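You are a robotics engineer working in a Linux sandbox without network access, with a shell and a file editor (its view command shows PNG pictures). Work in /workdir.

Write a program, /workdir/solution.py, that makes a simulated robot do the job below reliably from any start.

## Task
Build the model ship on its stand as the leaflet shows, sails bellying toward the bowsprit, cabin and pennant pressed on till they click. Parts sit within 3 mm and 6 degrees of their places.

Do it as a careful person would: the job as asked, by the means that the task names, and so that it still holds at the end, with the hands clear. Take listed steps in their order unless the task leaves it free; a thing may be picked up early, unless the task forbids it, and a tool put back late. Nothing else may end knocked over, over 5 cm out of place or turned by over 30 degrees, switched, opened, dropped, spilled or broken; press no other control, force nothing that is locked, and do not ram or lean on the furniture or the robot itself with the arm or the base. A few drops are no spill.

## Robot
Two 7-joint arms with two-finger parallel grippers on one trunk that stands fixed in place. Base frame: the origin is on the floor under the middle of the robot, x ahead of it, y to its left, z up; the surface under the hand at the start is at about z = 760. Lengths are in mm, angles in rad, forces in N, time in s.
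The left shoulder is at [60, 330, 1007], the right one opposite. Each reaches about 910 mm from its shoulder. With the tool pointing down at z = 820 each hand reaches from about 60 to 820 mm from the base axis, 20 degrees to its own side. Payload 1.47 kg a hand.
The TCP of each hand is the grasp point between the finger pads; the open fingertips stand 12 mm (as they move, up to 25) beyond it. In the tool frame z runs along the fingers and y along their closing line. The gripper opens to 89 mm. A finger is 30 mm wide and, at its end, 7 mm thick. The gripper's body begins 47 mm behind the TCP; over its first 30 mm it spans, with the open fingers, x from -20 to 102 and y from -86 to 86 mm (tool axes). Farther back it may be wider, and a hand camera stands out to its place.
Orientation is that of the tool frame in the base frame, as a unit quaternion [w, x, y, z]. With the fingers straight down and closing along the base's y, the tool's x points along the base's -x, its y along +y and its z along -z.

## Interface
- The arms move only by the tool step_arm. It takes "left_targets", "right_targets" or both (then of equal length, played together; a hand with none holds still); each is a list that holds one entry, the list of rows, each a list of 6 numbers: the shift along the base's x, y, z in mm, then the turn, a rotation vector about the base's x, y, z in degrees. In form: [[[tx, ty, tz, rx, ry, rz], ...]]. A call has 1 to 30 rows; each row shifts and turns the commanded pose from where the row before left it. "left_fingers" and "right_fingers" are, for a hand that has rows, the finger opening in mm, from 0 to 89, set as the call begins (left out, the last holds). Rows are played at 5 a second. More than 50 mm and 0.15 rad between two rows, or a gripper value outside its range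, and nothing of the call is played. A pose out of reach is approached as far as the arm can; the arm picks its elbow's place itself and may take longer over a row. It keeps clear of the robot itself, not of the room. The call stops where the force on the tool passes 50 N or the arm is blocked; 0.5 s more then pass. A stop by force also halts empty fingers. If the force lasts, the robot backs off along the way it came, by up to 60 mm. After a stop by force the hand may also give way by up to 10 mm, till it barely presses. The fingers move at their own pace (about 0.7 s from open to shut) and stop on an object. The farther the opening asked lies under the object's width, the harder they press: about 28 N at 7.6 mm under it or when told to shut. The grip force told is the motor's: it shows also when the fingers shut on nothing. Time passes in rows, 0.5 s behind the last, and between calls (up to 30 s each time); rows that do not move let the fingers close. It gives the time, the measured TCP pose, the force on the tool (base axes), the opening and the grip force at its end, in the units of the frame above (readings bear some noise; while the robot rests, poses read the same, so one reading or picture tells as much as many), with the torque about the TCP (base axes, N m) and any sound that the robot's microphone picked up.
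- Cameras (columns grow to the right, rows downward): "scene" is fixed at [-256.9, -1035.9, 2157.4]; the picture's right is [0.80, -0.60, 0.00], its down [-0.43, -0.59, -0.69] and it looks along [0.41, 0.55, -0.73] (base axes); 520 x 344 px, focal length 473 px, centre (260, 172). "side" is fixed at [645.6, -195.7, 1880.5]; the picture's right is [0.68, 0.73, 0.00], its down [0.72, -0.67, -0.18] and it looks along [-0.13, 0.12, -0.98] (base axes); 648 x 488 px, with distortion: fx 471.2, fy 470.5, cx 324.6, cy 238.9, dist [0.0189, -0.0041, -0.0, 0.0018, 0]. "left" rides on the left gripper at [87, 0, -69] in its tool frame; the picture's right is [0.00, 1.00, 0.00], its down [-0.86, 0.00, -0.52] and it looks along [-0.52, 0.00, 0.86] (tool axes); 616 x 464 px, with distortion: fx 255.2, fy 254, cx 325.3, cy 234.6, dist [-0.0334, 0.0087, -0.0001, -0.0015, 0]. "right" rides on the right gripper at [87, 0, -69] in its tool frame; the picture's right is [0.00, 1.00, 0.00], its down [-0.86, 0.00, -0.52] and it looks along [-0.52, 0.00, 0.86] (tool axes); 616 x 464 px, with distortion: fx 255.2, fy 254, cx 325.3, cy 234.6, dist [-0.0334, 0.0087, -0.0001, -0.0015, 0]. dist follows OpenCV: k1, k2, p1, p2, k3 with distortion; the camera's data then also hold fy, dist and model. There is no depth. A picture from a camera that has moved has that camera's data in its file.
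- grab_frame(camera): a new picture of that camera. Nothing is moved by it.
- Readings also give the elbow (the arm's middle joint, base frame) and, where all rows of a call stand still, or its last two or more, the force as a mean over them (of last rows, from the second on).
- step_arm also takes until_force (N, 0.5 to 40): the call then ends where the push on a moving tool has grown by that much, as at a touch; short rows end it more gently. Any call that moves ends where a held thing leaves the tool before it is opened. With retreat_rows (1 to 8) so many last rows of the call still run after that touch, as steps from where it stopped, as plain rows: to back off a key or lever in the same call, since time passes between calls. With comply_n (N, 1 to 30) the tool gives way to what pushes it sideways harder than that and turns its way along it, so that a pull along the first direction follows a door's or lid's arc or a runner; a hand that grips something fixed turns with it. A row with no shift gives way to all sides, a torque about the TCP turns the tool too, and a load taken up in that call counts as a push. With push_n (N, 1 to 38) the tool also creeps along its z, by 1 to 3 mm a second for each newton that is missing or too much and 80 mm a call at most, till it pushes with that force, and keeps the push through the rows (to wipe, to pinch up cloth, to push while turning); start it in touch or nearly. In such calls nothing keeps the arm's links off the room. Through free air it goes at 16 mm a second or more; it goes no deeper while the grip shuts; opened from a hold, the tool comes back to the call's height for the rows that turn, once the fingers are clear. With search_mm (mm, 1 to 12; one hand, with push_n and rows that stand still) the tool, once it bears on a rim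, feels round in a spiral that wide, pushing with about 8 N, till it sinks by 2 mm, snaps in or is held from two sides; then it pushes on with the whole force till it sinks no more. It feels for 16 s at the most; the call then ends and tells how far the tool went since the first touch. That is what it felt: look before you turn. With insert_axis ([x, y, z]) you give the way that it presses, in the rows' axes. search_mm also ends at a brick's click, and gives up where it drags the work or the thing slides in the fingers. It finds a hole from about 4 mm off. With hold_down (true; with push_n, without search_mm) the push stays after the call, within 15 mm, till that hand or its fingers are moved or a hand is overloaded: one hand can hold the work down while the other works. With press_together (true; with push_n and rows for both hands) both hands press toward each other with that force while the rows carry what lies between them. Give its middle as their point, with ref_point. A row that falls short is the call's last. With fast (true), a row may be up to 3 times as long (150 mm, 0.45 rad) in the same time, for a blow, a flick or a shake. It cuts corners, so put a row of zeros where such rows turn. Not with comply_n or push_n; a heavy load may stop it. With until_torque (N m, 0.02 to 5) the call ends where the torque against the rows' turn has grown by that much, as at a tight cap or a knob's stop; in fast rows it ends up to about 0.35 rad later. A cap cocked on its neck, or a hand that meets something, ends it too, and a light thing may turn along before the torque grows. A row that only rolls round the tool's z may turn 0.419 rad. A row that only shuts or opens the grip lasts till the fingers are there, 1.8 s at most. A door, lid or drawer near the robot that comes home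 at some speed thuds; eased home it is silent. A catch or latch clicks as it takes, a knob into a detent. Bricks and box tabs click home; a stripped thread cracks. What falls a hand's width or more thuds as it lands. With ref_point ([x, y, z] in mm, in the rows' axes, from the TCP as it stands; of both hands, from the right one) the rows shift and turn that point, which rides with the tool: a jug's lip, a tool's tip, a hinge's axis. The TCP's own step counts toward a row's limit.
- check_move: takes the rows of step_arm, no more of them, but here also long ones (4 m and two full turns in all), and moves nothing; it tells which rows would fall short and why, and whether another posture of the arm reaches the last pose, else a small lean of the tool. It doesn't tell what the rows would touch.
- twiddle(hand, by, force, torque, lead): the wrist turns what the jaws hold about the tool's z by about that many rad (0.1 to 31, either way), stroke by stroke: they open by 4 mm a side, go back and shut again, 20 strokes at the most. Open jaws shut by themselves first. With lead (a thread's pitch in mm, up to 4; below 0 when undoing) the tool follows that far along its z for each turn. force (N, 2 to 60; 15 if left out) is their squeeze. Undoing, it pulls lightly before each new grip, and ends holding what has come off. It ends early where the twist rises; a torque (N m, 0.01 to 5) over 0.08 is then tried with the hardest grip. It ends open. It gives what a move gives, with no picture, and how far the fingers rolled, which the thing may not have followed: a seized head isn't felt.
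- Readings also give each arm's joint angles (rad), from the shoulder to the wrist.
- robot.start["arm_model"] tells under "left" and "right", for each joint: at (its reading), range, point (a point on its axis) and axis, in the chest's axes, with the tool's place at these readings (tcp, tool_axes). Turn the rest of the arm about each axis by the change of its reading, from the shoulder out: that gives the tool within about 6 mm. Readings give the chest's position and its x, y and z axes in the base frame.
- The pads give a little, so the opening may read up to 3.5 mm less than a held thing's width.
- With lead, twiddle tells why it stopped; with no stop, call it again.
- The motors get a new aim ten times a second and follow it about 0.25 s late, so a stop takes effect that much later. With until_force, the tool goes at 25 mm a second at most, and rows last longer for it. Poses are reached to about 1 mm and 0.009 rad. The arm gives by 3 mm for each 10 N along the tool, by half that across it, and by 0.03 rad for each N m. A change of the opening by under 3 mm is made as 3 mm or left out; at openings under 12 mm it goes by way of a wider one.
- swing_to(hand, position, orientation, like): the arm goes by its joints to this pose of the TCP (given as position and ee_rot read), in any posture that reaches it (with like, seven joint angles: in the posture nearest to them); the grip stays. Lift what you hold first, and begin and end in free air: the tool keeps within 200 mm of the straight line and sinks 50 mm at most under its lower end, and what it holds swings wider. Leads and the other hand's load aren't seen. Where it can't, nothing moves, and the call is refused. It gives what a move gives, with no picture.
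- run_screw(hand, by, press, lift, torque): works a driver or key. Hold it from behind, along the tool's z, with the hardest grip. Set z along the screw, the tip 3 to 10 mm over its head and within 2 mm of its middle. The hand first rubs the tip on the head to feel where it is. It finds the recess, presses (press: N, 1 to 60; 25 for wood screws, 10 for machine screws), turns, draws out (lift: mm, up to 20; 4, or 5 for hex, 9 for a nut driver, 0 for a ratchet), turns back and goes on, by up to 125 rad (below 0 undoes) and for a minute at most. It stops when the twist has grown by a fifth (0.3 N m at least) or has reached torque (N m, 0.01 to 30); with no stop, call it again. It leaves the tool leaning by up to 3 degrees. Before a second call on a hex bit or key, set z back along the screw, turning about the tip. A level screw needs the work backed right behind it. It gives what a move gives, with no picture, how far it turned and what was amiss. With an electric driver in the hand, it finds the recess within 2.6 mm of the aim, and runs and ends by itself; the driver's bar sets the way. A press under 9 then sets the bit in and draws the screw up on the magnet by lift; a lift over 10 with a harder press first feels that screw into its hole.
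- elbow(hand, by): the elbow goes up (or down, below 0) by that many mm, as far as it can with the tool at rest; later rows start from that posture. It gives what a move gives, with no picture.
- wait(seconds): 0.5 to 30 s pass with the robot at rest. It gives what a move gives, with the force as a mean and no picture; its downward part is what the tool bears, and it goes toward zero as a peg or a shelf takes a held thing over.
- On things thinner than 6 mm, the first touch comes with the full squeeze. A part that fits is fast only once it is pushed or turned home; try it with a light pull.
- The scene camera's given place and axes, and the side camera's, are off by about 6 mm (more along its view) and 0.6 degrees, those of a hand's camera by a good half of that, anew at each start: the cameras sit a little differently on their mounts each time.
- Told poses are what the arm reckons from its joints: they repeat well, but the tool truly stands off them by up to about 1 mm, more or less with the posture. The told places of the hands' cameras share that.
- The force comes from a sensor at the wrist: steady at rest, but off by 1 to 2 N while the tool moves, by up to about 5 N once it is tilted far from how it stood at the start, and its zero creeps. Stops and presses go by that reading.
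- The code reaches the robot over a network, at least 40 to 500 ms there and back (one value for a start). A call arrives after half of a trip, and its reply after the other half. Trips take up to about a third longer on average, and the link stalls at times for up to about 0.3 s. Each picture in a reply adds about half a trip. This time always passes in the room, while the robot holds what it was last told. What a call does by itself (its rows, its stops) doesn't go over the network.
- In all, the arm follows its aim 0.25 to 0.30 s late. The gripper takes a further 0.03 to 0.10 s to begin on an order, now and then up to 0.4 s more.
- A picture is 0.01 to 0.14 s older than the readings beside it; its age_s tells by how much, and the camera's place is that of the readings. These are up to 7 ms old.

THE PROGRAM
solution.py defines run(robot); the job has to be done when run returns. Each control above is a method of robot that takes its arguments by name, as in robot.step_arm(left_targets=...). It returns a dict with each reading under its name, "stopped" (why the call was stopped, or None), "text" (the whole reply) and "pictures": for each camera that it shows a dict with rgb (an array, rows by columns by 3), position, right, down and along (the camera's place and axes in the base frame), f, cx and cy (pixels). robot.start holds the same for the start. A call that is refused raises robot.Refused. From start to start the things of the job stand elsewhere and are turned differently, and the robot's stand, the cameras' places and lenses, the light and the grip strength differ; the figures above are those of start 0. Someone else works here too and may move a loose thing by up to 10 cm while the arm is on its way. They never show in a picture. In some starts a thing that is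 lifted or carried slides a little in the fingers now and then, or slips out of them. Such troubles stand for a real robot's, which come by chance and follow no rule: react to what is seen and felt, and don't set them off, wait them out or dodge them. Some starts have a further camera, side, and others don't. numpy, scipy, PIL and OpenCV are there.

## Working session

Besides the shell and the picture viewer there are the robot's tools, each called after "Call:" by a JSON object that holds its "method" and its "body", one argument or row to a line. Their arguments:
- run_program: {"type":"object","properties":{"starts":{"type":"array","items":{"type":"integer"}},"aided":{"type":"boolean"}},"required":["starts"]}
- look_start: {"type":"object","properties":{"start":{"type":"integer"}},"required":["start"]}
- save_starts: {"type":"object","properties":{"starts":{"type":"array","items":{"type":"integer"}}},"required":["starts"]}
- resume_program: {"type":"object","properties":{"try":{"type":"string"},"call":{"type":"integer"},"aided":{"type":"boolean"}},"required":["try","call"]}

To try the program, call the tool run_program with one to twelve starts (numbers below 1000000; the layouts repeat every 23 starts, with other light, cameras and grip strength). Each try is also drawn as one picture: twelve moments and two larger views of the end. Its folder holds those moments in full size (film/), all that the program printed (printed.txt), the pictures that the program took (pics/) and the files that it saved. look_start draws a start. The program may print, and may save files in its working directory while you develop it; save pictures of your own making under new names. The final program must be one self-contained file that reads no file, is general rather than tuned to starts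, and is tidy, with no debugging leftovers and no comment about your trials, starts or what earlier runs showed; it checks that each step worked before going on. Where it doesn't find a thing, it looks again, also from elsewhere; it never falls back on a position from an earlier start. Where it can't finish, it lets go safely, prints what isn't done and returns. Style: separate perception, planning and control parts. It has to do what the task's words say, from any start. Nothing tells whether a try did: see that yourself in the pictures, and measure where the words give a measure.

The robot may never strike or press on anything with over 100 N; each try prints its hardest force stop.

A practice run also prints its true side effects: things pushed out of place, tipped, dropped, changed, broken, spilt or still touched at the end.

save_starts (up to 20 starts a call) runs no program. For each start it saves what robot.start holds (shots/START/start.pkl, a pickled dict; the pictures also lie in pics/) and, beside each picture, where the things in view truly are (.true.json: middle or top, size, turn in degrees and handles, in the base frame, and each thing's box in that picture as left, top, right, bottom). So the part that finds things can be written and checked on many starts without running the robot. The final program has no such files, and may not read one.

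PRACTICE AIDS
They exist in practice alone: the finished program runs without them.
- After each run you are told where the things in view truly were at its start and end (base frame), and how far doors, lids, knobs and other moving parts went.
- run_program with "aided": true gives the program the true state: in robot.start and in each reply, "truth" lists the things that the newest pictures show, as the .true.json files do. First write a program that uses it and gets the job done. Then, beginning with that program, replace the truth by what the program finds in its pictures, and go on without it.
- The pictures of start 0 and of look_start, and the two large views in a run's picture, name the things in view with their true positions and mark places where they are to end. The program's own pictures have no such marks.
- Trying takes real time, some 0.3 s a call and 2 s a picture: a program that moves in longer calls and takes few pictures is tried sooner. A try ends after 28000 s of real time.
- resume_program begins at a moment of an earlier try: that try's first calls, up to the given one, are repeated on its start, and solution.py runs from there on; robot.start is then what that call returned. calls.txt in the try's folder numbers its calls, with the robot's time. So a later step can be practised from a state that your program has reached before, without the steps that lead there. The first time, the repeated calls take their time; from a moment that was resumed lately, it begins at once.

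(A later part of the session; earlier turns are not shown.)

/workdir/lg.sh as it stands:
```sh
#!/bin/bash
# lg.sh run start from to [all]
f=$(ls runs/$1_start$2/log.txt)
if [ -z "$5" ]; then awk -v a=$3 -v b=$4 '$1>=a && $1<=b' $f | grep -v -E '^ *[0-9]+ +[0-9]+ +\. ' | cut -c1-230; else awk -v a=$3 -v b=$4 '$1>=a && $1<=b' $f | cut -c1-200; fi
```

```bash
cd /workdir && cat src/b_shapes.py; cat mock.py; cat ed.py; ./lg.sh 023 40 240 420 | head -80
```

```text
# ======================================================================================
# The shapes of the things
# ======================================================================================

OPEN = 89.0
TABLE = 760.0
BOARD = TABLE + 9
KEEL = 35.04
DECK = 44.46
BRACE = -25.18
STUDS = {"cabin": -94.27, "bowsprit": 91.75}
MAST_HOLES = {"tall mast": 1.71, "middle mast": 50.69, "short mast": -47.24}
MAST_HEIGHTS = {"tall mast": 183.10, "middle mast": 148.02, "short mast": 113.13}
# Each sail: the height and half length of its yard, and the height of its foot.
SAILS = {"tall mast": [(73.77, 43.82, 37.98), (115.44, 35.80, 79.65), (157.05, 27.81, 121.33)],
         "middle mast": [(77.12, 40.74, 37.99), (122.06, 32.70, 82.99)],
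         "short mast": [(87.13, 37.78, 38.15)]}
# Half the hull's beam at the deck, from stern to bow.
DECK_LINE = np.array([(-125, 18.65), (-100, 22.38), (-70, 25.11), (-40, 26.24), (0, 26.51), (30, 26.31),
                      (50, 25.19), (70, 22.43), (90, 17.31), (110, 8.72), (125, 0.51)])


def post(half, base, tip, chamfer):
    """A square post with a chamfered tip."""
    shoulder = tip - np.sign(tip - base) * chamfer
    return np.vstack([box(half, half, (base, shoulder)), box(half - chamfer, half - chamfer, (tip,))])


def sheet(corners, half):
    return np.vstack([np.add(corners, half * Y), np.add(corners, -half * Y)])


def stand_shape():
    slab = 18.57
    pieces = [Piece("slab", "white", box(99.51, 41.97, (0, slab))),
              Piece("plate", "brass", box(40, (-42.9, -42), (3, 15)), 0)]
    for x, radius in ((-45.15, 2.82), (40.03, 4.31)):
        foot, waist, flange, top = 10.58, (26.35, 5.49), 10.39, 48.23
        for name, profile in (("foot", [(slab, foot), (22.28, foot), waist]),
                              ("flange", [waist, (34.68, flange), (KEEL, flange)]),
                              ("pin", [(KEEL, radius), (top - 2, radius), (top, radius - 1.5)])):
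            pieces.append(Piece(name, "brass", lathe(profile, (x, 0, 0))))
    return Shape(pieces)


def hull_ring(z, stern, bow, beam, inset=0.0):
    """The hull's outline at a height: the deck's, drawn in to these ends and this half beam."""
    x, y = DECK_LINE.T
    x, y = np.interp(x, x[[0, -1]], (stern, bow)), y * beam / y.max()
    x, y = np.clip(x, x[0] + inset, x[-1] - 2 * inset), np.maximum(y - inset * np.hypot(1, np.gradient(y, x)), 0)
    return np.c_[np.r_[x, x], np.r_[y, -y], np.full(2 * len(x), z)]


def hull_shape():
    rings = [(0, -100.74, 99.98, 11.88), (12.23, -109.65, 109.62, 22.66), (28.37, -121.81, 119.87, 28.01),
             (34.59, -122.39, 122.89, 27.50), (DECK, -124.92, 125.82, 27.56)]
    pieces = [Piece("side", colour, np.vstack([hull_ring(*low), hull_ring(*high)]), 0.3)
              for colour, low, high in zip(("red", "brown", "white", "brown"), rings, rings[1:])]
    deck = hull_ring(DECK, -125, 125, 26.83, 1.26)
    pieces.append(Piece("deck", "oak", np.vstack([deck - 0.1 * Z, deck + 0.02 * Z])))
    hole = 5.26
    pieces += [Piece("hole", "black", box(hole, hole, 0.05) + (x, 0, DECK)) for x in MAST_HOLES.values()]
    pieces += [Piece("stud", "navy", post(6.02, 0, 8.16, 1.80) + (STUDS["cabin"], 0, DECK)),
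               Piece("stud", "red", post(4.03, 0, 9.50, 1.40) + (STUDS["bowsprit"], 0, DECK))]
    return Shape(pieces)


def cabin_shape():
    eaves, wall, pitch = 21.76, 20.86, 12.97
    pieces = [Piece("walls", "navy", box(21.74, wall, (0, eaves))),
              Piece("roof", "oak", box(23.57, 22.34, (eaves, 25.87))),
              Piece("socket", "black", box(6, 6, 0.05), 0)]
    window = box(4.36, wall + 0.2, (7.99, 17.39))
    return Shape(pieces + [Piece("window", "yellow", window + place * pitch * X) for place in (-1, 0, 1)])


def bowsprit_shape():
    spar_end, head, stay_end = (59.60, 0, 29.59), (7.83, 0, 59.43), (58.94, 0, 30.60)
    return Shape([Piece("block", "red", box((-11, 16.56), 8.84, (0, 16.48))),
                  Piece("spar", "brown", rod((12, 0, 9.93), spar_end, 3.02, 1.69)),
                  Piece("staff", "brown", rod((7.72, 0, 16), head, 0.62)),
                  Piece("stay", "brown", rod(stay_end, head, 0.70)),
                  Piece("jib", "cream", sheet([(58, 0, 31), (15, 0, 58), (18, 0, 18)], 0.4), 0)])


def pennant_shape():
    cap, staff, neck = 7.42, 1.69, 18.13
    flag = sheet([(1, 0, 25.42), (1, 0, 39.03), (30.11, 0, 32.63)], 0.17)
    return Shape([Piece("cap", "yellow", lathe([(0, cap), (13.23, cap), (neck, staff)])),
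                  Piece("staff", "yellow", lathe([(neck - 1, staff), (39.34, staff)], sides=10)),
                  Piece("flag", "red", carry(turn(Z, 4), flag))])


def sail_pieces(top, half, foot):
    """A sail under its yard as flat patches: three across, and three down with the stripe between."""
    drops = (0, 0.38, 0.63, 1)
    pieces = []
    for band, column in itertools.product(range(3), range(3)):
        across, drop = box(np.linspace(-1, 1, 4)[column:column + 2], drops[band:band + 2]).T
        belly = 6.50 + 12.92 * (1 - 0.61 * across ** 2) * np.sin(2.47 * drop)
        width = across * (half - 4.32 + 6.48 * drop)
        height = top - 1.54 + drop * (foot + 4.08 * (1 - across ** 2) - top)
        patch = np.c_[belly, width, height]
        pieces.append(Piece("sail", "red" if band == 1 else "cream", np.vstack([patch, patch + 0.3 * X]), 0.3))
    return pieces


def mast_shape(name):
    top, knob, collar = MAST_HEIGHTS[name], 8.00, 12.05
    knob_profile = [(top - 22.12, 3.90), (top - 17.95, knob), (top - 1, knob), (top, knob - 0.8)]
    pieces = [Piece("peg", "oak", post(5.05, 0, -16.85, 2.15)),
              Piece("collar", "brown", lathe([(0, collar), (2.82, collar), (5.34, 5)])),
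              Piece("shaft", "brown", lathe([(5, 3.82), (top - 21, 3.16)])),
              Piece("knob", "white" if name == "tall mast" else "oak", lathe(knob_profile))]
    if name == "tall mast":
        pin, tip = 2.85, top + 9.89
        pieces.append(Piece("pin", "brass", lathe([(top, pin), (tip - 1.5, pin), (tip, pin - 1)], sides=12)))
    rigging = []
    for height, half, foot in SAILS[name]:
        yard = rod(-half * Y, half * Y, 1.59) + (5.71, 0, height)
        rigging += [Piece("yard", "brown", yard)] + sail_pieces(height, half, foot)
    for piece in rigging:
        piece.points = carry(turn(Z, BRACE), piece.points)
    return Shape(pieces + rigging)


def board_shape():
    return Shape([Piece("board", "wood", box(154.39, 118.64, (0, BOARD - TABLE)))])


def fingertip(opening):
    """How far the fingertips stand beyond the TCP."""
    return np.sqrt(52 ** 2 - ((opening - 21) / 2) ** 2) - 27.3


@lru_cache(maxsize=None)
def gripper_shape(opening):
    tip, half = fingertip(opening), opening / 2
    pieces = [Piece("body", "white", np.vstack([box((-22, 28), 51, (-47,)), box(37, 51, (-80, -150))]), 0),
              Piece("plug", "black", box((-55, -30), 17, (-112, -78)), 0),
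              Piece("camera", "black", np.vstack([box((73, 106), 15, (-95, -66)), box((37,), 15, (-125, -105))]), 0),
              Piece("wrist", "white", lathe([(-285, 40), (-150, 40)], sides=8), 0)]
    pad = np.vstack([box(15, (half + 1.5, half + 8.00), (tip - 39, tip - 1.06)), box(13.90, (half,), (tip - 38, tip - 1.44))])
    back = box(6.69, (half + 6, half + 15.15), (tip - 45, tip - 9.61))
    knuckle = box(10, (half + 4, half + 20), (tip - 56, tip - 40))
    link = np.vstack([box(8, (half + 4, half + 20), (tip - 45,)), box(8, (10, 52 + 0.37 * opening), (-65, -42))])
    for side in (-1, 1):
        pieces += [Piece(name, "black", points * (1, side, 1), float(name in ("pad", "back")))
                   for name, points in (("pad", pad), ("back", back), ("knuckle", knuckle), ("link", link))]
    return Shape(pieces)


SHAPES = {"stand": stand_shape(), "hull": hull_shape(), "cabin": cabin_shape(), "bowsprit": bowsprit_shape(),
          "pennant": pennant_shape(), "board": board_shape(), **{name: mast_shape(name) for name in MAST_HOLES}}
# To the fingers, a sail fills the whole plane of its yard.
SOLIDS = {name: Shape(shape.pieces + [Piece("sail", "cream", carry(turn(Z, BRACE), box((4.1, 7), half + 2, (foot - 2, top))))
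                                      for top, half, foot in SAILS.get(name, ())]) for name, shape in SHAPES.items()}

# The parts in the leaflet's order: what each one goes onto, its pose there, and how deep it engages.
ORDER = ("stand", "hull", "cabin", "bowsprit", "tall mast", "short mast", "middle mast", "pennant")
BASES = {**dict.fromkeys(ORDER[2:], "hull"), "hull": "stand", "pennant": "tall mast"}
SEATS = {"hull": shift(z=KEEL), "pennant": shift(z=MAST_HEIGHTS["tall mast"]),
         **{name: shift(x, 0, DECK) for name, x in {**STUDS, **MAST_HOLES}.items()}}
DEPTHS = {"stand": 0.0, "hull": 13.2, "cabin": 8.2, "bowsprit": 9.5, "pennant": 9.9, **dict.fromkeys(MAST_HOLES, 16.9)}
"offline test of planning: kinematic robot, perfect perception"
from lib import *
import sys, traceback, lib
from multiprocessing import Pool
class MockRobot:
    class Refused(Exception): pass
    def __init__(s,n):
        s.start=pickle.load(open(f'shots/{n}/start.pkl','rb')); s.arms={h:Arm(s.start,h) for h in HANDS}
        s.q={h:np.array(s.start[h+'_joint angles']) for h in HANDS}; s.w={h:89. for h in HANDS}; s.calls=0; s.width=0
        for a in s.arms.values(): a.low[6]=-3.3; a.high[6]=3.3; a.low[3]=0.3; a.high[3]=2.9
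    def reply(s):
        r=dict(stopped=None,text='',time=0); s.calls+=1
        for h in HANDS:
            T=s.arms[h].forward(s.q[h])[0][0]
            r.update({h+'_position':T[:3,3],h+'_ee_rot':np.roll(Rotation.from_matrix(T[:3,:3]).as_quat(),1),h+'_joint angles':s.q[h],h+'_gripper_width':s.w[h],h+'_force':[0,0,0]})
        return r
    def swing_to(s,hand,position,orientation,like): s.q[hand]=np.array(like); return s.reply()
    def wait(s,seconds): return s.reply()
    def step_arm(s,**k):
        for h in HANDS:
            if h+'_fingers' in k: s.w[h]=k[h+'_fingers'] or s.width
            if h+'_targets' in k:
                T=s.arms[h].forward(s.q[h])[0][0]
                for row in k[h+'_targets'][0]:
                    T=motion(np.r_[row[:3],np.radians(row[3:])],T[:3,3])@T; s.q[h]=s.arms[h].solve(T,s.q[h],rounds=4,ease=0)[0][0]
        return s.reply()
def layout(n): return pickle.load(open(f'v/scene{n%23}.pkl','rb'))
class FakeView:
    def __init__(s,rig,h): s.e=rig.tool(h)@rig.cameras[h].seat
    def eye(s): return s.e
class MockScene(Scene):
    def locate(s,*a,**k): return True
    locate_ship=review=align=judge=locate
    def track(s,*a): return False
    def askew(s,n): return 0
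    def sight(s,n,*a): return Sighting(s.parts[n],1,100)
class MockBuilder(Builder):
    def __init__(s,r): super().__init__(r); s.scene=s.planner.scene=MockScene(); s.rig.view=lambda h:FakeView(s.rig,h); s.rig.press=s.press; s.rig.touch=s.touch
    def press(s,*a): s.rig.clicks+=1
    def touch(s,h,T,f,p):
        up={0.8:6,1.0:10}.get(p,0); s.rig.slide(h,raised(T,up)); return up
    def survey(s):
        L=layout(s.n); sc=s.scene; sc.furnish([Body(SHAPES['board'],P) for P in L['boards']],L['back'])
        sc.parts.update({k:Body(SHAPES[k],P) for k,P in L['parts'].items()})
        for h in HANDS: s.rig.slide(h,shift(*SURVEY[h][-1])@DOWN,45)
    def take(s,name,o):
        T=s.planner.arms[o.hand].forward(o.joints)[0][0]; g=s.scene.parts[name].hand
        s.note+=' %s:%s%.1f'%(name[:2] if not g else '>',o.hand[0].upper(),o.cost)+('w%.1f'%o.grasp.width if 'mast' in name and not g else '')+('@%d,%d,%d'%tuple(T[:3,3]) if g else ''); return super().take(name,o)
    def grip(s,name,h,g,T): s.rig.robot.width=g.width; super().grip(name,h,g,T); s.rig.robot.width=0
    def line_up(s,name,o): s.note+='/%.1f'%o.cost; return super().line_up(name,o)
    def lay_aside(s,name,*a): s.note+=' ASIDE('; super().lay_aside(name,*a); s.note+=')'
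def one(n):
    r=MockRobot(n%23); b=MockBuilder(r); b.n=n; b.note=''; t=time.time()
    def pr(x):
        tb=sys.exc_info()[2]; b.note+=' ['+x[:60]+(str([f.name for f in traceback.extract_tb(tb)][3:]) if tb else '')+']'
    lib.print=pr; lib.PATIENCE=3
    try: b.build()
    except Exception as e: b.note+=' CRASH '+traceback.format_exc()[-500:]
    return '%d %s%s %d calls %.0fs'%(n,None if b.berth is None else b.berth[:2,3].round(),b.note.replace('The ship is built.','OK'),r.calls,time.time()-t)
if __name__=='__main__':
    for o in Pool(2).imap(one,[int(a) for a in sys.argv[1:]] or range(23)): print(o,flush=True)
def sub(f,a,b,n=1):
    f='/workdir/src/'+f if '/' not in f else f
    s=open(f).read(); assert s.count(a)>=1,(f,a); assert n==0 or s.count(a)==1,('many',f,a); open(f,'w').write(s.replace(a,b))
def cut(f,a,b,new):
    "replace from a up to (not including) b"
    f='/workdir/src/'+f; s=open(f).read(); i=s.index(a); j=s.index(b,i+1); open(f,'w').write(s[:i]+new+s[j:])
A,B,C1,C2,C3,P,E,J='a_geometry.py b_shapes.py c_vision.py c_vision2.py c_vision3.py d_planning.py e_control.py f_job.py'.split()
249   433  FIT40 locate_ship v[46,47,48] True q0 0.67 best 0.67/1434 n1 stand [-1.9 -2.  -0.1 -0.1 -0.2 -0.4] 
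249   433  FIT41 measure v[46,47,48]  q0.67/338 cabin [ 0.  -0.1 -0.2 -0.2  0.9  0. ] stand [ 0.2  0.2  0.4 -0.  -0.3  0.1] 
249   433  JUDGE cabin True off seat [ 0.3  0.4 -0.5 -1.1 -0.2 -0.1]
249   433 PUT_ON bowsprit
249   433  cornered [562. -61. 762.] h-91 3s
249   433  TAKE bowsprit <left w18 at[ 1.  0. 28.] z[ 0.  0. -1.] y[-0. -1. -0.] c0.8>
262   454   FIT42 sight v[49,50,51]  q0 0.61 best 0.61/371 n28 bowsprit [-0.3 -0.6  0.2  0.   0.1 -0.2] 
269   468   FIT43 track v[52] True q0 0.35 best 0.53/159 n9 bowsprit [ 0.1 -0.1  0.6 -0.5  0.1 -0.2] 
269   468  LINE_UP bowsprit <left w18 at[ 1. -0. 29.] z[-0.  0. -1.] y[-0. -1. -0.] c1.4>
269   468   path left 5s
270   476   RAISED stopped (left hand): the held thing left the tool; the commanded pose is now the measured one ['line_up', 'go_to', 'go', 'hop', 'swing']
270   476 PRINT Setback: stopped (left hand): the held thing left the tool; the commanded pose is now the measured one.
270   476 RECOVER
271   478 FIND bowsprit
271   478  LOOK_AT  290 3
282   494  FIT44 sight v[53,54,55]  q0 0.40 best 0.67/262 n92 bowsprit ('[545.  61. 776.] h124', 91) 5s
282   494 PUT_ON bowsprit
282   494  cornered [562. -61. 762.] h-91 4s
282   494  fetching bowsprit 5s
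282   494  UNBLOCK bowsprit [ 561. -152.  842.] h-91
282   494   FIND bowsprit
282   494    LOOK_AT  290 3
291   520    FIT45 sight v[56,57,58]  q0 0.63 best 0.63/207 n27 bowsprit [ 1.2  0.3  0.1 -0.2 -0.4  0.1] 
291   520   fetching bowsprit 5s
291   520   LAY_ASIDE bowsprit
291   520    RAISED there is no way to move the bowsprit ['lay_aside', 'g', 'relay']
291   520 PRINT Setback: there is no way to move the bowsprit.
291   520 RECOVER
292   536 PUT_ON bowsprit
292   536  cornered [562. -61. 762.] h-91 4s
292   536  fetching bowsprit 5s
292   536  UNBLOCK bowsprit [ 561. -152.  842.] h-91
292   536   FIND bowsprit
292   536    LOOK_AT  290 3
304   564    FIT46 sight v[59,60,61]  q0 0.66 best 0.66/204 n27 bowsprit [-1.   0.6  1.  -0.6 -0.4 -0.5] 
304   564   fetching bowsprit 5s
304   564   LAY_ASIDE bowsprit
304   564    RAISED there is no way to move the bowsprit ['lay_aside', 'g', 'relay']
304   564 PRINT Setback: there is no way to move the bowsprit.
304   564 RECOVER
305   578 PUT_ON bowsprit
305   578  cornered [562. -61. 762.] h-91 4s
305   578  fetching bowsprit 5s
305   578  UNBLOCK bowsprit [ 561. -152.  842.] h-91
305   578   FIND bowsprit
305   578    LOOK_AT  290 3
315   601    FIT47 sight v[62,63,64]  q0 0.65 best 0.65/280 n27 bowsprit [ 0.5 -0.  -1.2  1.   0.4  0.4] 
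315   601   fetching bowsprit 5s
315   601   LAY_ASIDE bowsprit
315   601    RAISED there is no way to move the bowsprit ['lay_aside', 'g', 'relay']
315   601 PRINT Setback: there is no way to move the bowsprit.
315   601 RECOVER
316   616 PUT_ON bowsprit
316   616  cornered [562. -61. 762.] h-91 5s
316   616  fetching bowsprit 5s
316   616  UNBLOCK bowsprit [ 561. -152.  842.] h-91
316   616   FIND bowsprit
316   616    LOOK_AT  290 3
325   638    FIT48 sight v[65,66,67]  q0 0.63 best 0.63/245 n27 bowsprit [ 0.3 -0.2  0.1  0.   0.9 -0.1] 
325   638   fetching bowsprit 5s
325   638   LAY_ASIDE bowsprit
325   638    RAISED there is no way to move the bowsprit ['lay_aside', 'g', 'relay']
325   638 PRINT Setback: there is no way to move the bowsprit.
325   638 RECOVER
326   654 PUT_ON bowsprit
326   654  cornered [562. -61. 762.] h-91 4s
326   654  fetching bowsprit 5s
326   654  UNBLOCK bowsprit [ 561. -152.  842.] h-91
326   654   FIND bowsprit
326   654    LOOK_AT  290 3
335   674    FIT49 sight v[68,69,70]  q0 0.63 best 0.63/233 n27 bowsprit [-0.1 -0.1  0.2  0.2 -0.7  0. ] 
335   674   fetching bowsprit 5s
335   674   LAY_ASIDE bowsprit
335   674    RAISED there is no way to move the bowsprit ['lay_aside', 'g', 'relay']
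335   674 PRINT Setback: there is no way to move the bowsprit.
335   674 RECOVER
336   689 PUT_ON bowsprit
336   689  cornered [562. -61. 762.] h-91 4s
336   689  fetching bowsprit 5s
336   689  UNBLOCK bowsprit [ 561. -152.  842.] h-91
```

```bash
cd /workdir && export OMP_NUM_THREADS=1 OPENBLAS_NUM_THREADS=1 && cat t17.py && python3 t17.py 023 40 53 54 55 56 && cat dv.py lib.py
```

```text
from dv import *
import sys
D=devrun(sys.argv[1],int(sys.argv[2])); ims=[raw(D,int(i)) for i in sys.argv[3:]]
tile(ims,3 if len(ims)>4 else 2)
"viewing dev runs"
from lib import *
import glob
def devrun(r,s=None):
    f=glob.glob(f'/workdir/runs/{r}_start{"*" if s is None else s}/dev.pkl')[0]; return pickle.load(open(f,'rb'))
def getview(D,i,cams=None):
    v=D['views'][i]; p=cv2.imdecode(v['png'],1)[:,:,::-1].copy(); h=v['hand']; st=D['start']; c=Camera(h,st['pictures'][h],pose_of(Rotation.from_quat(np.roll(st[h+'_ee_rot'],-1)).as_matrix(),st[h+'_position']))
    if cams is None:
        L=[f['cams'] for f in D['fits'] if f['call']>=v['call']] or [f['cams'] for f in D['fits']][-1:]
        cams=L[0] if L else None
    if cams: c.error,c.gain,c.certainty=cams[v['hand']]
    V=View(c,p,v['tools'],v['openings']); V.index=i; return V
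def bodies(d): return {n:Body(SHAPES[n],P,h) for n,(P,h) in d.items()}
def fitpics(D,k,names=None,size=(400,330),which=None):
    F=D['fits'][k]; B=bodies({**F['before'],**F['after']}); names=names or [n for n in (F['built'] if F['kind']=='locate_ship' else F['names']) if n in B]; ims=[]
    for j,(i,st) in enumerate(zip(F['views'],F['strays'])):
        if which is not None and j not in which and j-len(F['views']) not in which: continue
        v=getview(D,i,F['cams']); v.stray=st
        ims.append(overlay(v,[B[n] for n in names],size=size,scenery=[b for n,b in B.items() if n not in names],txt='f%d v%d'%(k,i)))
    return ims
def raw(D,i,box=None,z=1):
    im=cv2.imdecode(D['views'][i]['png'],1)[::-1,::-1,::-1]
    if box: im=im[box[1]:box[3],box[0]:box[2]]
    im=cv2.resize(np.ascontiguousarray(im),None,fx=z,fy=z,interpolation=cv2.INTER_CUBIC); im=(255*(im/255.)**0.8).astype(np.uint8); cv2.putText(im,'v%d'%i,(4,18),0,0.55,(0,255,255),2); return im
import glob as _g, os as _os
for _f in sorted(_g.glob('/workdir/src/*.py')): exec(compile(open(_f).read(),_f,'exec'))
import pickle,time
from vw import tile
np.set_printoptions(precision=2,suppress=True,linewidth=170)
def qpose(p): return pose_of(p[1],p[0])
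def mkviews(S,cams=None):
    cams=cams or {h:Camera(h,s,qpose(s[h+'_pose'])) for s in S[::-1] for h in [s['cam']]}
    V=[View(cams[s['cam']],s['rgb'],{h:qpose(s[h+'_pose']) for h in HANDS},{h:s[h+'_w'] for h in HANDS}) for s in S]
    return V,cams
def overlay(view,bodies,z=3,box=None,scenery=(),outl=None,txt=None,size=None,draw=True,gamma=0.8,hands=False):
    present=list(bodies)+list(scenery)+hands_in(view)
    if hands: bodies=list(bodies)+[b for b in present[-2:] if b.hand==view.hand]
    O=[Outline(view,b,[o for o in present if o is not b],spacing=2.0) for b in bodies]
    for o in O: o.match(2)
    if box is None:
        px=np.vstack([view.pixels(carry(b.seen_from(view),b.shape.corners)) for b in bodies[:1]]); px=np.clip(px,0,view.size)
        box=np.r_[px.min(0)-8,px.max(0)+8]
    x0,y0,x1,y1=box
    if size:
        z=min(size[0]/(x1-x0),size[1]/(y1-y0)); cx,cy=(x0+x1)/2,(y0+y1)/2; x0,x1=cx-size[0]/z/2,cx+size[0]/z/2; y0,y1=cy-size[1]/z/2,cy+size[1]/z/2
    M=np.array([[-z,0,z*x1],[0,-z,z*y1]],float)
    im=cv2.warpAffine(view.image,M,(int(round((x1-x0)*z)),int(round((y1-y0)*z))),flags=cv2.INTER_CUBIC)
    im=(255*(im.clip(0,255)/255)**gamma).astype(np.uint8)
    if draw:
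      for o in O:
        if not len(o.points): continue
        px=view.pixels(carry(o.body.seen_from(view),o.points)); q=px@M[:,:2].T+M[:,2]
        for p,a in zip(q,o.agreement()): cv2.circle(im,(int(p[0]*8),int(p[1]*8)),8,(0,255,0) if a>0.4 else (255,0,255),-1,cv2.LINE_AA,3)
    if txt is not None: cv2.putText(im,str(txt),(4,18),0,0.55,(0,255,255),2)
    return im
def tpose(t,name):
    "upright pose from truth"
    sh=SHAPES[name]; return shift(*t['centre'])@turn(Z,t['yaw'])@shift(*-sh.centre)
TN={'stand':'ship stand','hull':'ship hull','cabin':'stern cabin','bowsprit':'bowsprit','pennant':'pennant cap','tall mast':'tall mast','middle mast':'middle mast','short mast':'short mast'}
def quality(O,body=None):
    a=np.concatenate([o.agreement() for o in O if body is None or o.body is body]+[[]]); return (round(a.mean(),2) if len(a) else 0),len(a)
```

View /workdir/v/a.png

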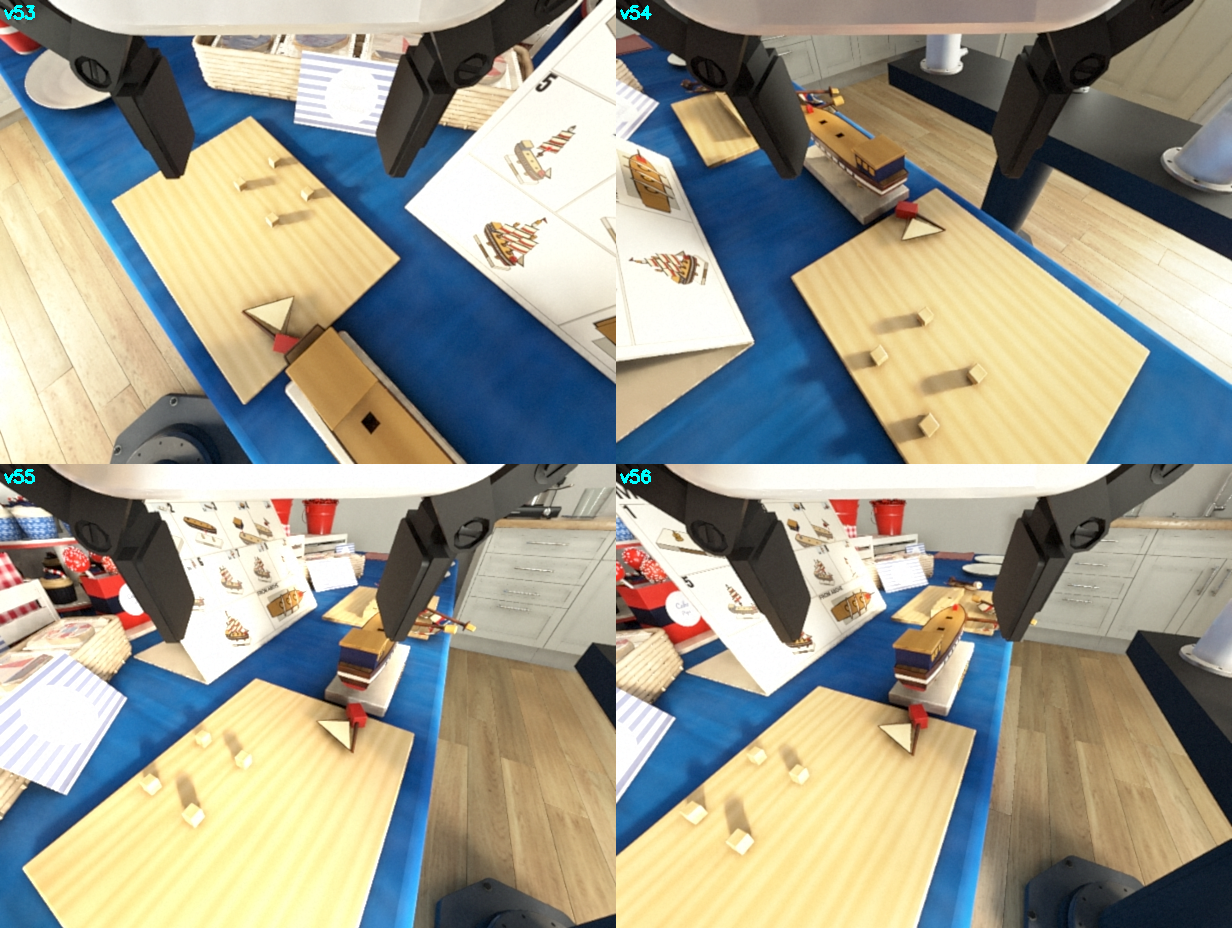

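```bash
cd /workdir && grep -n "PUT_ON pennant" runs/023_start45/log.txt | head; L=$(grep "PUT_ON pennant" runs/023_start45/log.txt | tail -1 | awk '{print $1}'); ./lg.sh 023 45 $L 2000 all | grep -v -E "swing|fingers" | tail -90 | cut -c1-190
```

```text
421:466   931 PUT_ON pennant
528  1092   . step_ R [460.  217.4 868.3] F [ 2.2  0.5 -0.1] w 14.8 {'until_force': 4.0}   
531  1097   . step_ L [483.3 337.9 866.3] F [ 0.4 -4.1  3.3] w 20.8    
533  1098   FIT80 track v[103] True q0 0.25 best 0.70/20 n204 pennant [  -1.4   -0.1    1.9   -0.1    0.4 -129.3] 2s
535  1105  LINE_UP pennant <right w3 at[-1. -1. 53.] z[ 0.  0. -1.] y[-0.8  0.6  0. ] c3.1>
535  1105   path right 4s
541  1120   . step_ R [ 548.2    8.9 1115.7] F [-0.6 -0.2  0.4] w 2.8    
544  1124   . step_ R [ 503.6  -46.  1115.3] F [-0.1  0.   0.2] w 2.8    
547  1128   . step_ R [ 525.8  -18.7 1114.9] F [-0.5 -0.1  0. ] w 2.8    
549  1129   FIT81 track v[106] False q0 0.59 best 0.69/22 n9 pennant [ 0.6 -0.1  0.2  0.3  0.2 -0.2] 
549  1129   FIT82 review_mast v[104,105,106]  q0 0.59 best 0.59/681 n8 tall mast [0. 0. 0. 0. 0. 0.] 2s
549  1129   FIT83 review_mast v[104,105,106]  q0 0.60 best 0.60/515 n8 middle mast [0. 0. 0. 0. 0. 0.] 
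549  1129   FIT84 review_mast v[104,105,106]  q0 0.58 best 0.59/410 n8 short mast [0. 0. 0. 0. 0. 0.] 
549  1129   FIT85 locate_ship v[104,105,106] True q0 0.58 best 0.59/410 n8 stand [-1.2  1.  -1.  -0.1  0.1 -0.1] 6s
549  1129   FIT86 measure v[104,105,106]  q0.76/60 q0.58/691 pennant [ 0.   0.  -0.  -0.  -0.1 -0.1] tall mast [ 0.   0.2  0.6 -0.  -0.1  0.3] stand [-0.1  0.1  0.1  0.1  0.   0. ] 
550  1138   . step_ R [ 524.9  -17.7 1095.1] F [-0.4 -0.2  0.2] w 2.8    
552  1140   FIT87 track v[107] False q0 0.58 best 0.58/24 n16 pennant [-0.7 -0.2  0.6  0.9 -2.   0.1] 
552  1140   FIT88 measure v[104,105,107]  q0.75/57 q0.59/704 pennant [ 0.3  0.1 -0.3 -0.1  0.3  0.2] tall mast [-0.2  0.2  0.   0.   0.  -0. ] stand [-0.2  0.2  0.   0.   0.  -0.1] 
552  1140  INSERT pennant
553  1143   . step_ R [ 524.2  -22.6 1090.4] F [-0.8 -0.3  0.3] w 2.8    
554  1145   . step_ R [ 524.5  -22.4 1089.1] F [-0.2  0.1  0.9] w 2.8 {'until_force': 4.0}  7 (right hand): TOUCH; the commanded pose now lies on t 
555  1146   . step_ R [ 524.6  -22.4 1093.6] F [-0.6  0.  -0.1] w 2.8    
556  1147   . step_ R [ 525.1  -17.3 1094.4] F [-0.6  0.1  0.3] w 2.8    
557  1152   . step_ R [ 525.   -17.2 1081.4] F [-0.9  0.3  2.2] w 2.8 {'until_force': 4.0}  21 (right hand): TOUCH; the commanded pose now lies on  
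557  1152  RELEASE pennant
558  1154   . step_ R [ 525.   -17.3 1081.4] F [-1.   0.   2.2] w 2.8    
560  1157   . step_ R [ 525.9  -18.6 1144.1] F [-0.4  0.1  0.1] w 14.8    
562  1160  . step_ R [ 500.8  -50.8 1144. ] F [-0.1  0.2  0.4] w 88.8    
565  1164  . step_ R [ 494.9    6.7 1145.3] F [-0.6 -0.2  0.8] w 88.8    
568  1168  . step_ R [ 526.   -19.3 1144.8] F [-0.4  0.   0.3] w 88.8    
570  1169  FIT89 review_mast v[108,109,110]  q0 0.55 best 0.57/478 n8 tall mast [0. 0. 0. 0. 0. 0.] 
570  1169  FIT90 review_mast v[108,109,110]  q0 0.58 best 0.58/441 n8 middle mast [0. 0. 0. 0. 0. 0.] 
570  1169  FIT91 review_mast v[108,109,110]  q0 0.56 best 0.57/375 n8 short mast [0. 0. 0. 0. 0. 0.] 
570  1169  FIT92 locate_ship v[108,109,110] True q0 0.56 best 0.57/375 n8 stand [ 0.3 -0.7 -0.6 -0.1 -0.  -0.1] 15s
570  1169  FIT93 measure v[108,109,110]  q0.49/141 q0.56/482 pennant [-0.  -0.  -0.  -0.1  0.3 -0.1] tall mast [-0.5 -0.1 -0.1 -0.   0.2 -0.1] stand [-0.1 -0.1  0.3 -0.1  0.   0. ] 
570  1169  JUDGE pennant True off seat [ 0.6 -0.1  0.7 -0.5  0.  49.4]
570  1169 MAKE_FAST pennant
570  1169  STRAIGHTEN pennant 18
575  1199   . step_ R [ 519.9  -57.1 1114.4] F [-0.6 -0.4  0.1] w 88.4    
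578  1203   . step_ R [ 534.2   21.9 1114.9] F [-0.6 -0.1 -0.2] w 88.4    
581  1206   . step_ R [ 527.3  -17.5 1113.9] F [-0.5  0.  -0.1] w 88.4    
583  1207   FIT94 review_mast v[111,112,113]  q0 0.66 best 0.66/600 n8 tall mast [0. 0. 0. 0. 0. 0.] 2s
583  1207   FIT95 review_mast v[111,112,113]  q0 0.68 best 0.68/576 n8 middle mast [0. 0. 0. 0. 0. 0.] 
583  1207   FIT96 review_mast v[111,112,113]  q0 0.55 best 0.57/389 n8 short mast [0. 0. 0. 0. 0. 0.] 
583  1207   FIT97 locate_ship v[111,112,113] True q0 0.55 best 0.57/389 n8 stand [ 2.2  1.  -0.5  0.2 -0.3  0.1] 6s
583  1207   FIT98 measure v[111,112,113]  q0.60/178 q0.65/610 pennant [ 0.4 -0.2  0.3 -0.2 -0.1  0.4] tall mast [ 0.1 -0.2  0.2 -0.   0.1  0.2] stand [ 0.1  0.1  0.2 -0.  -0.1  0.1] 
583  1207   JUDGE pennant True off seat [   0.5    0.     1.4    1.2    0.6 -131.2]
585  1226   . step_ R [ 527.4  -17.5 1114.9] F [-0.6 -0.1  0. ] w 26.4    
586  1227   . step_ R [ 527.3  -17.5 1115.2] F [-0.7  0.2  0. ] w 26.4    
587  1233   . step_ R [ 527.1  -17.8 1049.7] F [-0.6  0.3  0.2] w 26.4 {'until_force': 4.0}   
589  1242   . step_ R [ 526.8  -17.7 1049.9] F [-0.4 -0.2  0.3] w 14.8 {'until_force': 6.0}   
590  1249   . step_ R [ 527.3  -17.5 1049.7] F [-0.1  0.   0. ] w 14.8 {'until_force': 6.0}   
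591  1256   . step_ R [ 527.3  -18.  1049.9] F [-0.6 -0.1  0. ] w 14.8 {'until_force': 6.0}   
592  1262   . step_ R [ 527.   -17.8 1049.6] F [-0.8  0.   0.2] w 14.8 {'until_force': 6.0}   
593  1268   . step_ R [ 526.4  -18.5 1049.5] F [-0.3  0.   2.8] w 14.8 {'until_force': 6.0}  24 (right hand): TOUCH; the commanded pose now lies on  
594  1270   . step_ R [ 526.2  -18.4 1049.4] F [-0.3  0.1  4.4] w 14.8    
595  1271   . step_ R [ 526.   -18.3 1049.4] F [-0.1 -0.1  6. ] w 14.8    
596  1272   . step_ R [ 526.4  -17.8 1049.4] F [ 0.  -0.2  7.5] w 14.8    
597  1273   . step_ R [ 526.   -17.8 1049.4] F [ 0.2 -0.2  9.3] w 14.8    
598  1275   . step_ R [ 526.3  -18.3 1049.3] F [-0.1 -0.2 10.5] w 14.8    
599  1276   . step_ R [ 525.7  -17.9 1048.3] F [ 0.3 -0.4 10.3] w 14.8  {'heard': 'snap'}  
600  1277   . step_ R [ 526.4  -18.7 1048.1] F [ 0.6 -0.3 11. ] w 14.8    
602  1280   . step_ R [ 526.9  -19.2 1047.1] F [-0.4 -0.1 -0.2] w 26.4    
603  1281   . step_ R [ 526.6  -20.4 1051.9] F [-0.3 -0.1  0.1] w 26.4    
606  1285  FIT99 locate_ship v[114] True q0 0.72 best 0.72/44 n1 stand [-2.2 -1.9 -0.4 -0.4  0.2  0.4] 
606  1285  FIT100 measure v[114]  q0.52/72 q0.82/342 pennant [-0.  -0.2 -0.  -0.2  0.1  0.1] tall mast [-0.3 -0.1  1.7  0.3 -0.1  0.6] stand [-0.1 -0.3  0.5  0.   0.2 -0.2] 
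606  1285  JUDGE pennant True off seat [ -2.9   1.1  -2.6   0.6  -0.1 -47. ]
606  1285 INSPECT
606  1285  FIND_SHIP
606  1285   LOOK_AT  290 3
606  1285    path right 5s
621  1316   FIT101 review_mast v[115,116,117]  q0 0.69 best 0.70/690 n8 tall mast [0. 0. 0. 0. 0. 0.] 
621  1316   FIT102 review_mast v[115,116,117]  q0 0.59 best 0.60/292 n8 short mast [0. 0. 0. 0. 0. 0.] 
621  1316   FIT103 locate_ship v[115,116,117] True q0 0.59 best 0.60/292 n8 stand [ 1.4  1.  -0.6  0.  -0.2 -0.3] 5s
621  1316  FIT104 measure v[115,116,117]  q0.72/315 hull [-0.8  0.8  0.9  0.3  1.2 -0.1] stand [-0.1 -0.1  0.1 -0.   0.   0. ] 
621  1316  JUDGE hull True off seat [-0.8 -0.7  0.8 -1.1  0.4 -0.1]
621  1316  FIT105 measure v[115,116,117]  q0.39/147 cabin [ 0.6 -0.   1.6 -0.2  0.4 -0.4] stand [-0.  -0.1 -0.1 -0.   0.  -0. ] 
621  1316  JUDGE cabin True off seat [-0.1  0.6  1.7 -0.4 -0.2 -0.4]
621  1316  FIT106 measure v[115,116,117]  q0.55/164 bowsprit [-0.4  0.4 -0.   0.2  0.2  0.4] stand [0.1 0.1 0.1 0.  0.  0. ] 
621  1316  JUDGE bowsprit True off seat [-0.4 -0.5 -0.1 -0.2  0.2  0.4]
621  1316  FIT107 measure v[115,116,117]  q0.70/681 tall mast [ 0.   0.1 -0.7 -0.1  0.  -0.1] stand [ 0.   0.1  0.2  0.1 -0.1 -0. ] 
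621  1316  JUDGE tall mast True off seat [-0.1 -0.5 -0.8  0.2  0.   1.6]
621  1316  FIT108 measure v[115,116,117]  q0.61/283 short mast [-0.2 -0.8  0.6 -0.3  0.1 -0. ] stand [ 0.1  0.1  0.1  0.  -0.  -0. ] 
621  1316  JUDGE short mast True off seat [ 1.1 -0.2 -0.3 -0.  -0.2 -0.4]
621  1316  FIT109 measure v[115,116,117]  q0.73/710 middle mast [-0.   0.2  0.1  0.3  0.1  0. ] stand [-0.   0.1 -0.2 -0.   0.   0. ] 
621  1316  JUDGE middle mast True off seat [-0.1  0.2 -0.8  0.1  0.1  0.1]
621  1316  FIT110 measure v[115,116,117]  q0.64/172 q0.70/678 pennant [ 0.2 -0.2  0.3 -0.   0.1 -0.4] tall mast [ 0.  -0.2  0.2 -0.  -0.  -0. ] stand [ 0.   0.2  0.2  0.1 -0.   0. ] 
621  1316  JUDGE pennant True off seat [  0.2   0.2   0.3  -0.   -0.1 -48.1]
621  1316 FINISH
623  1338  PRINT Not done: the pennant sits askew.
623  1338 cpu 313 MB 466
```

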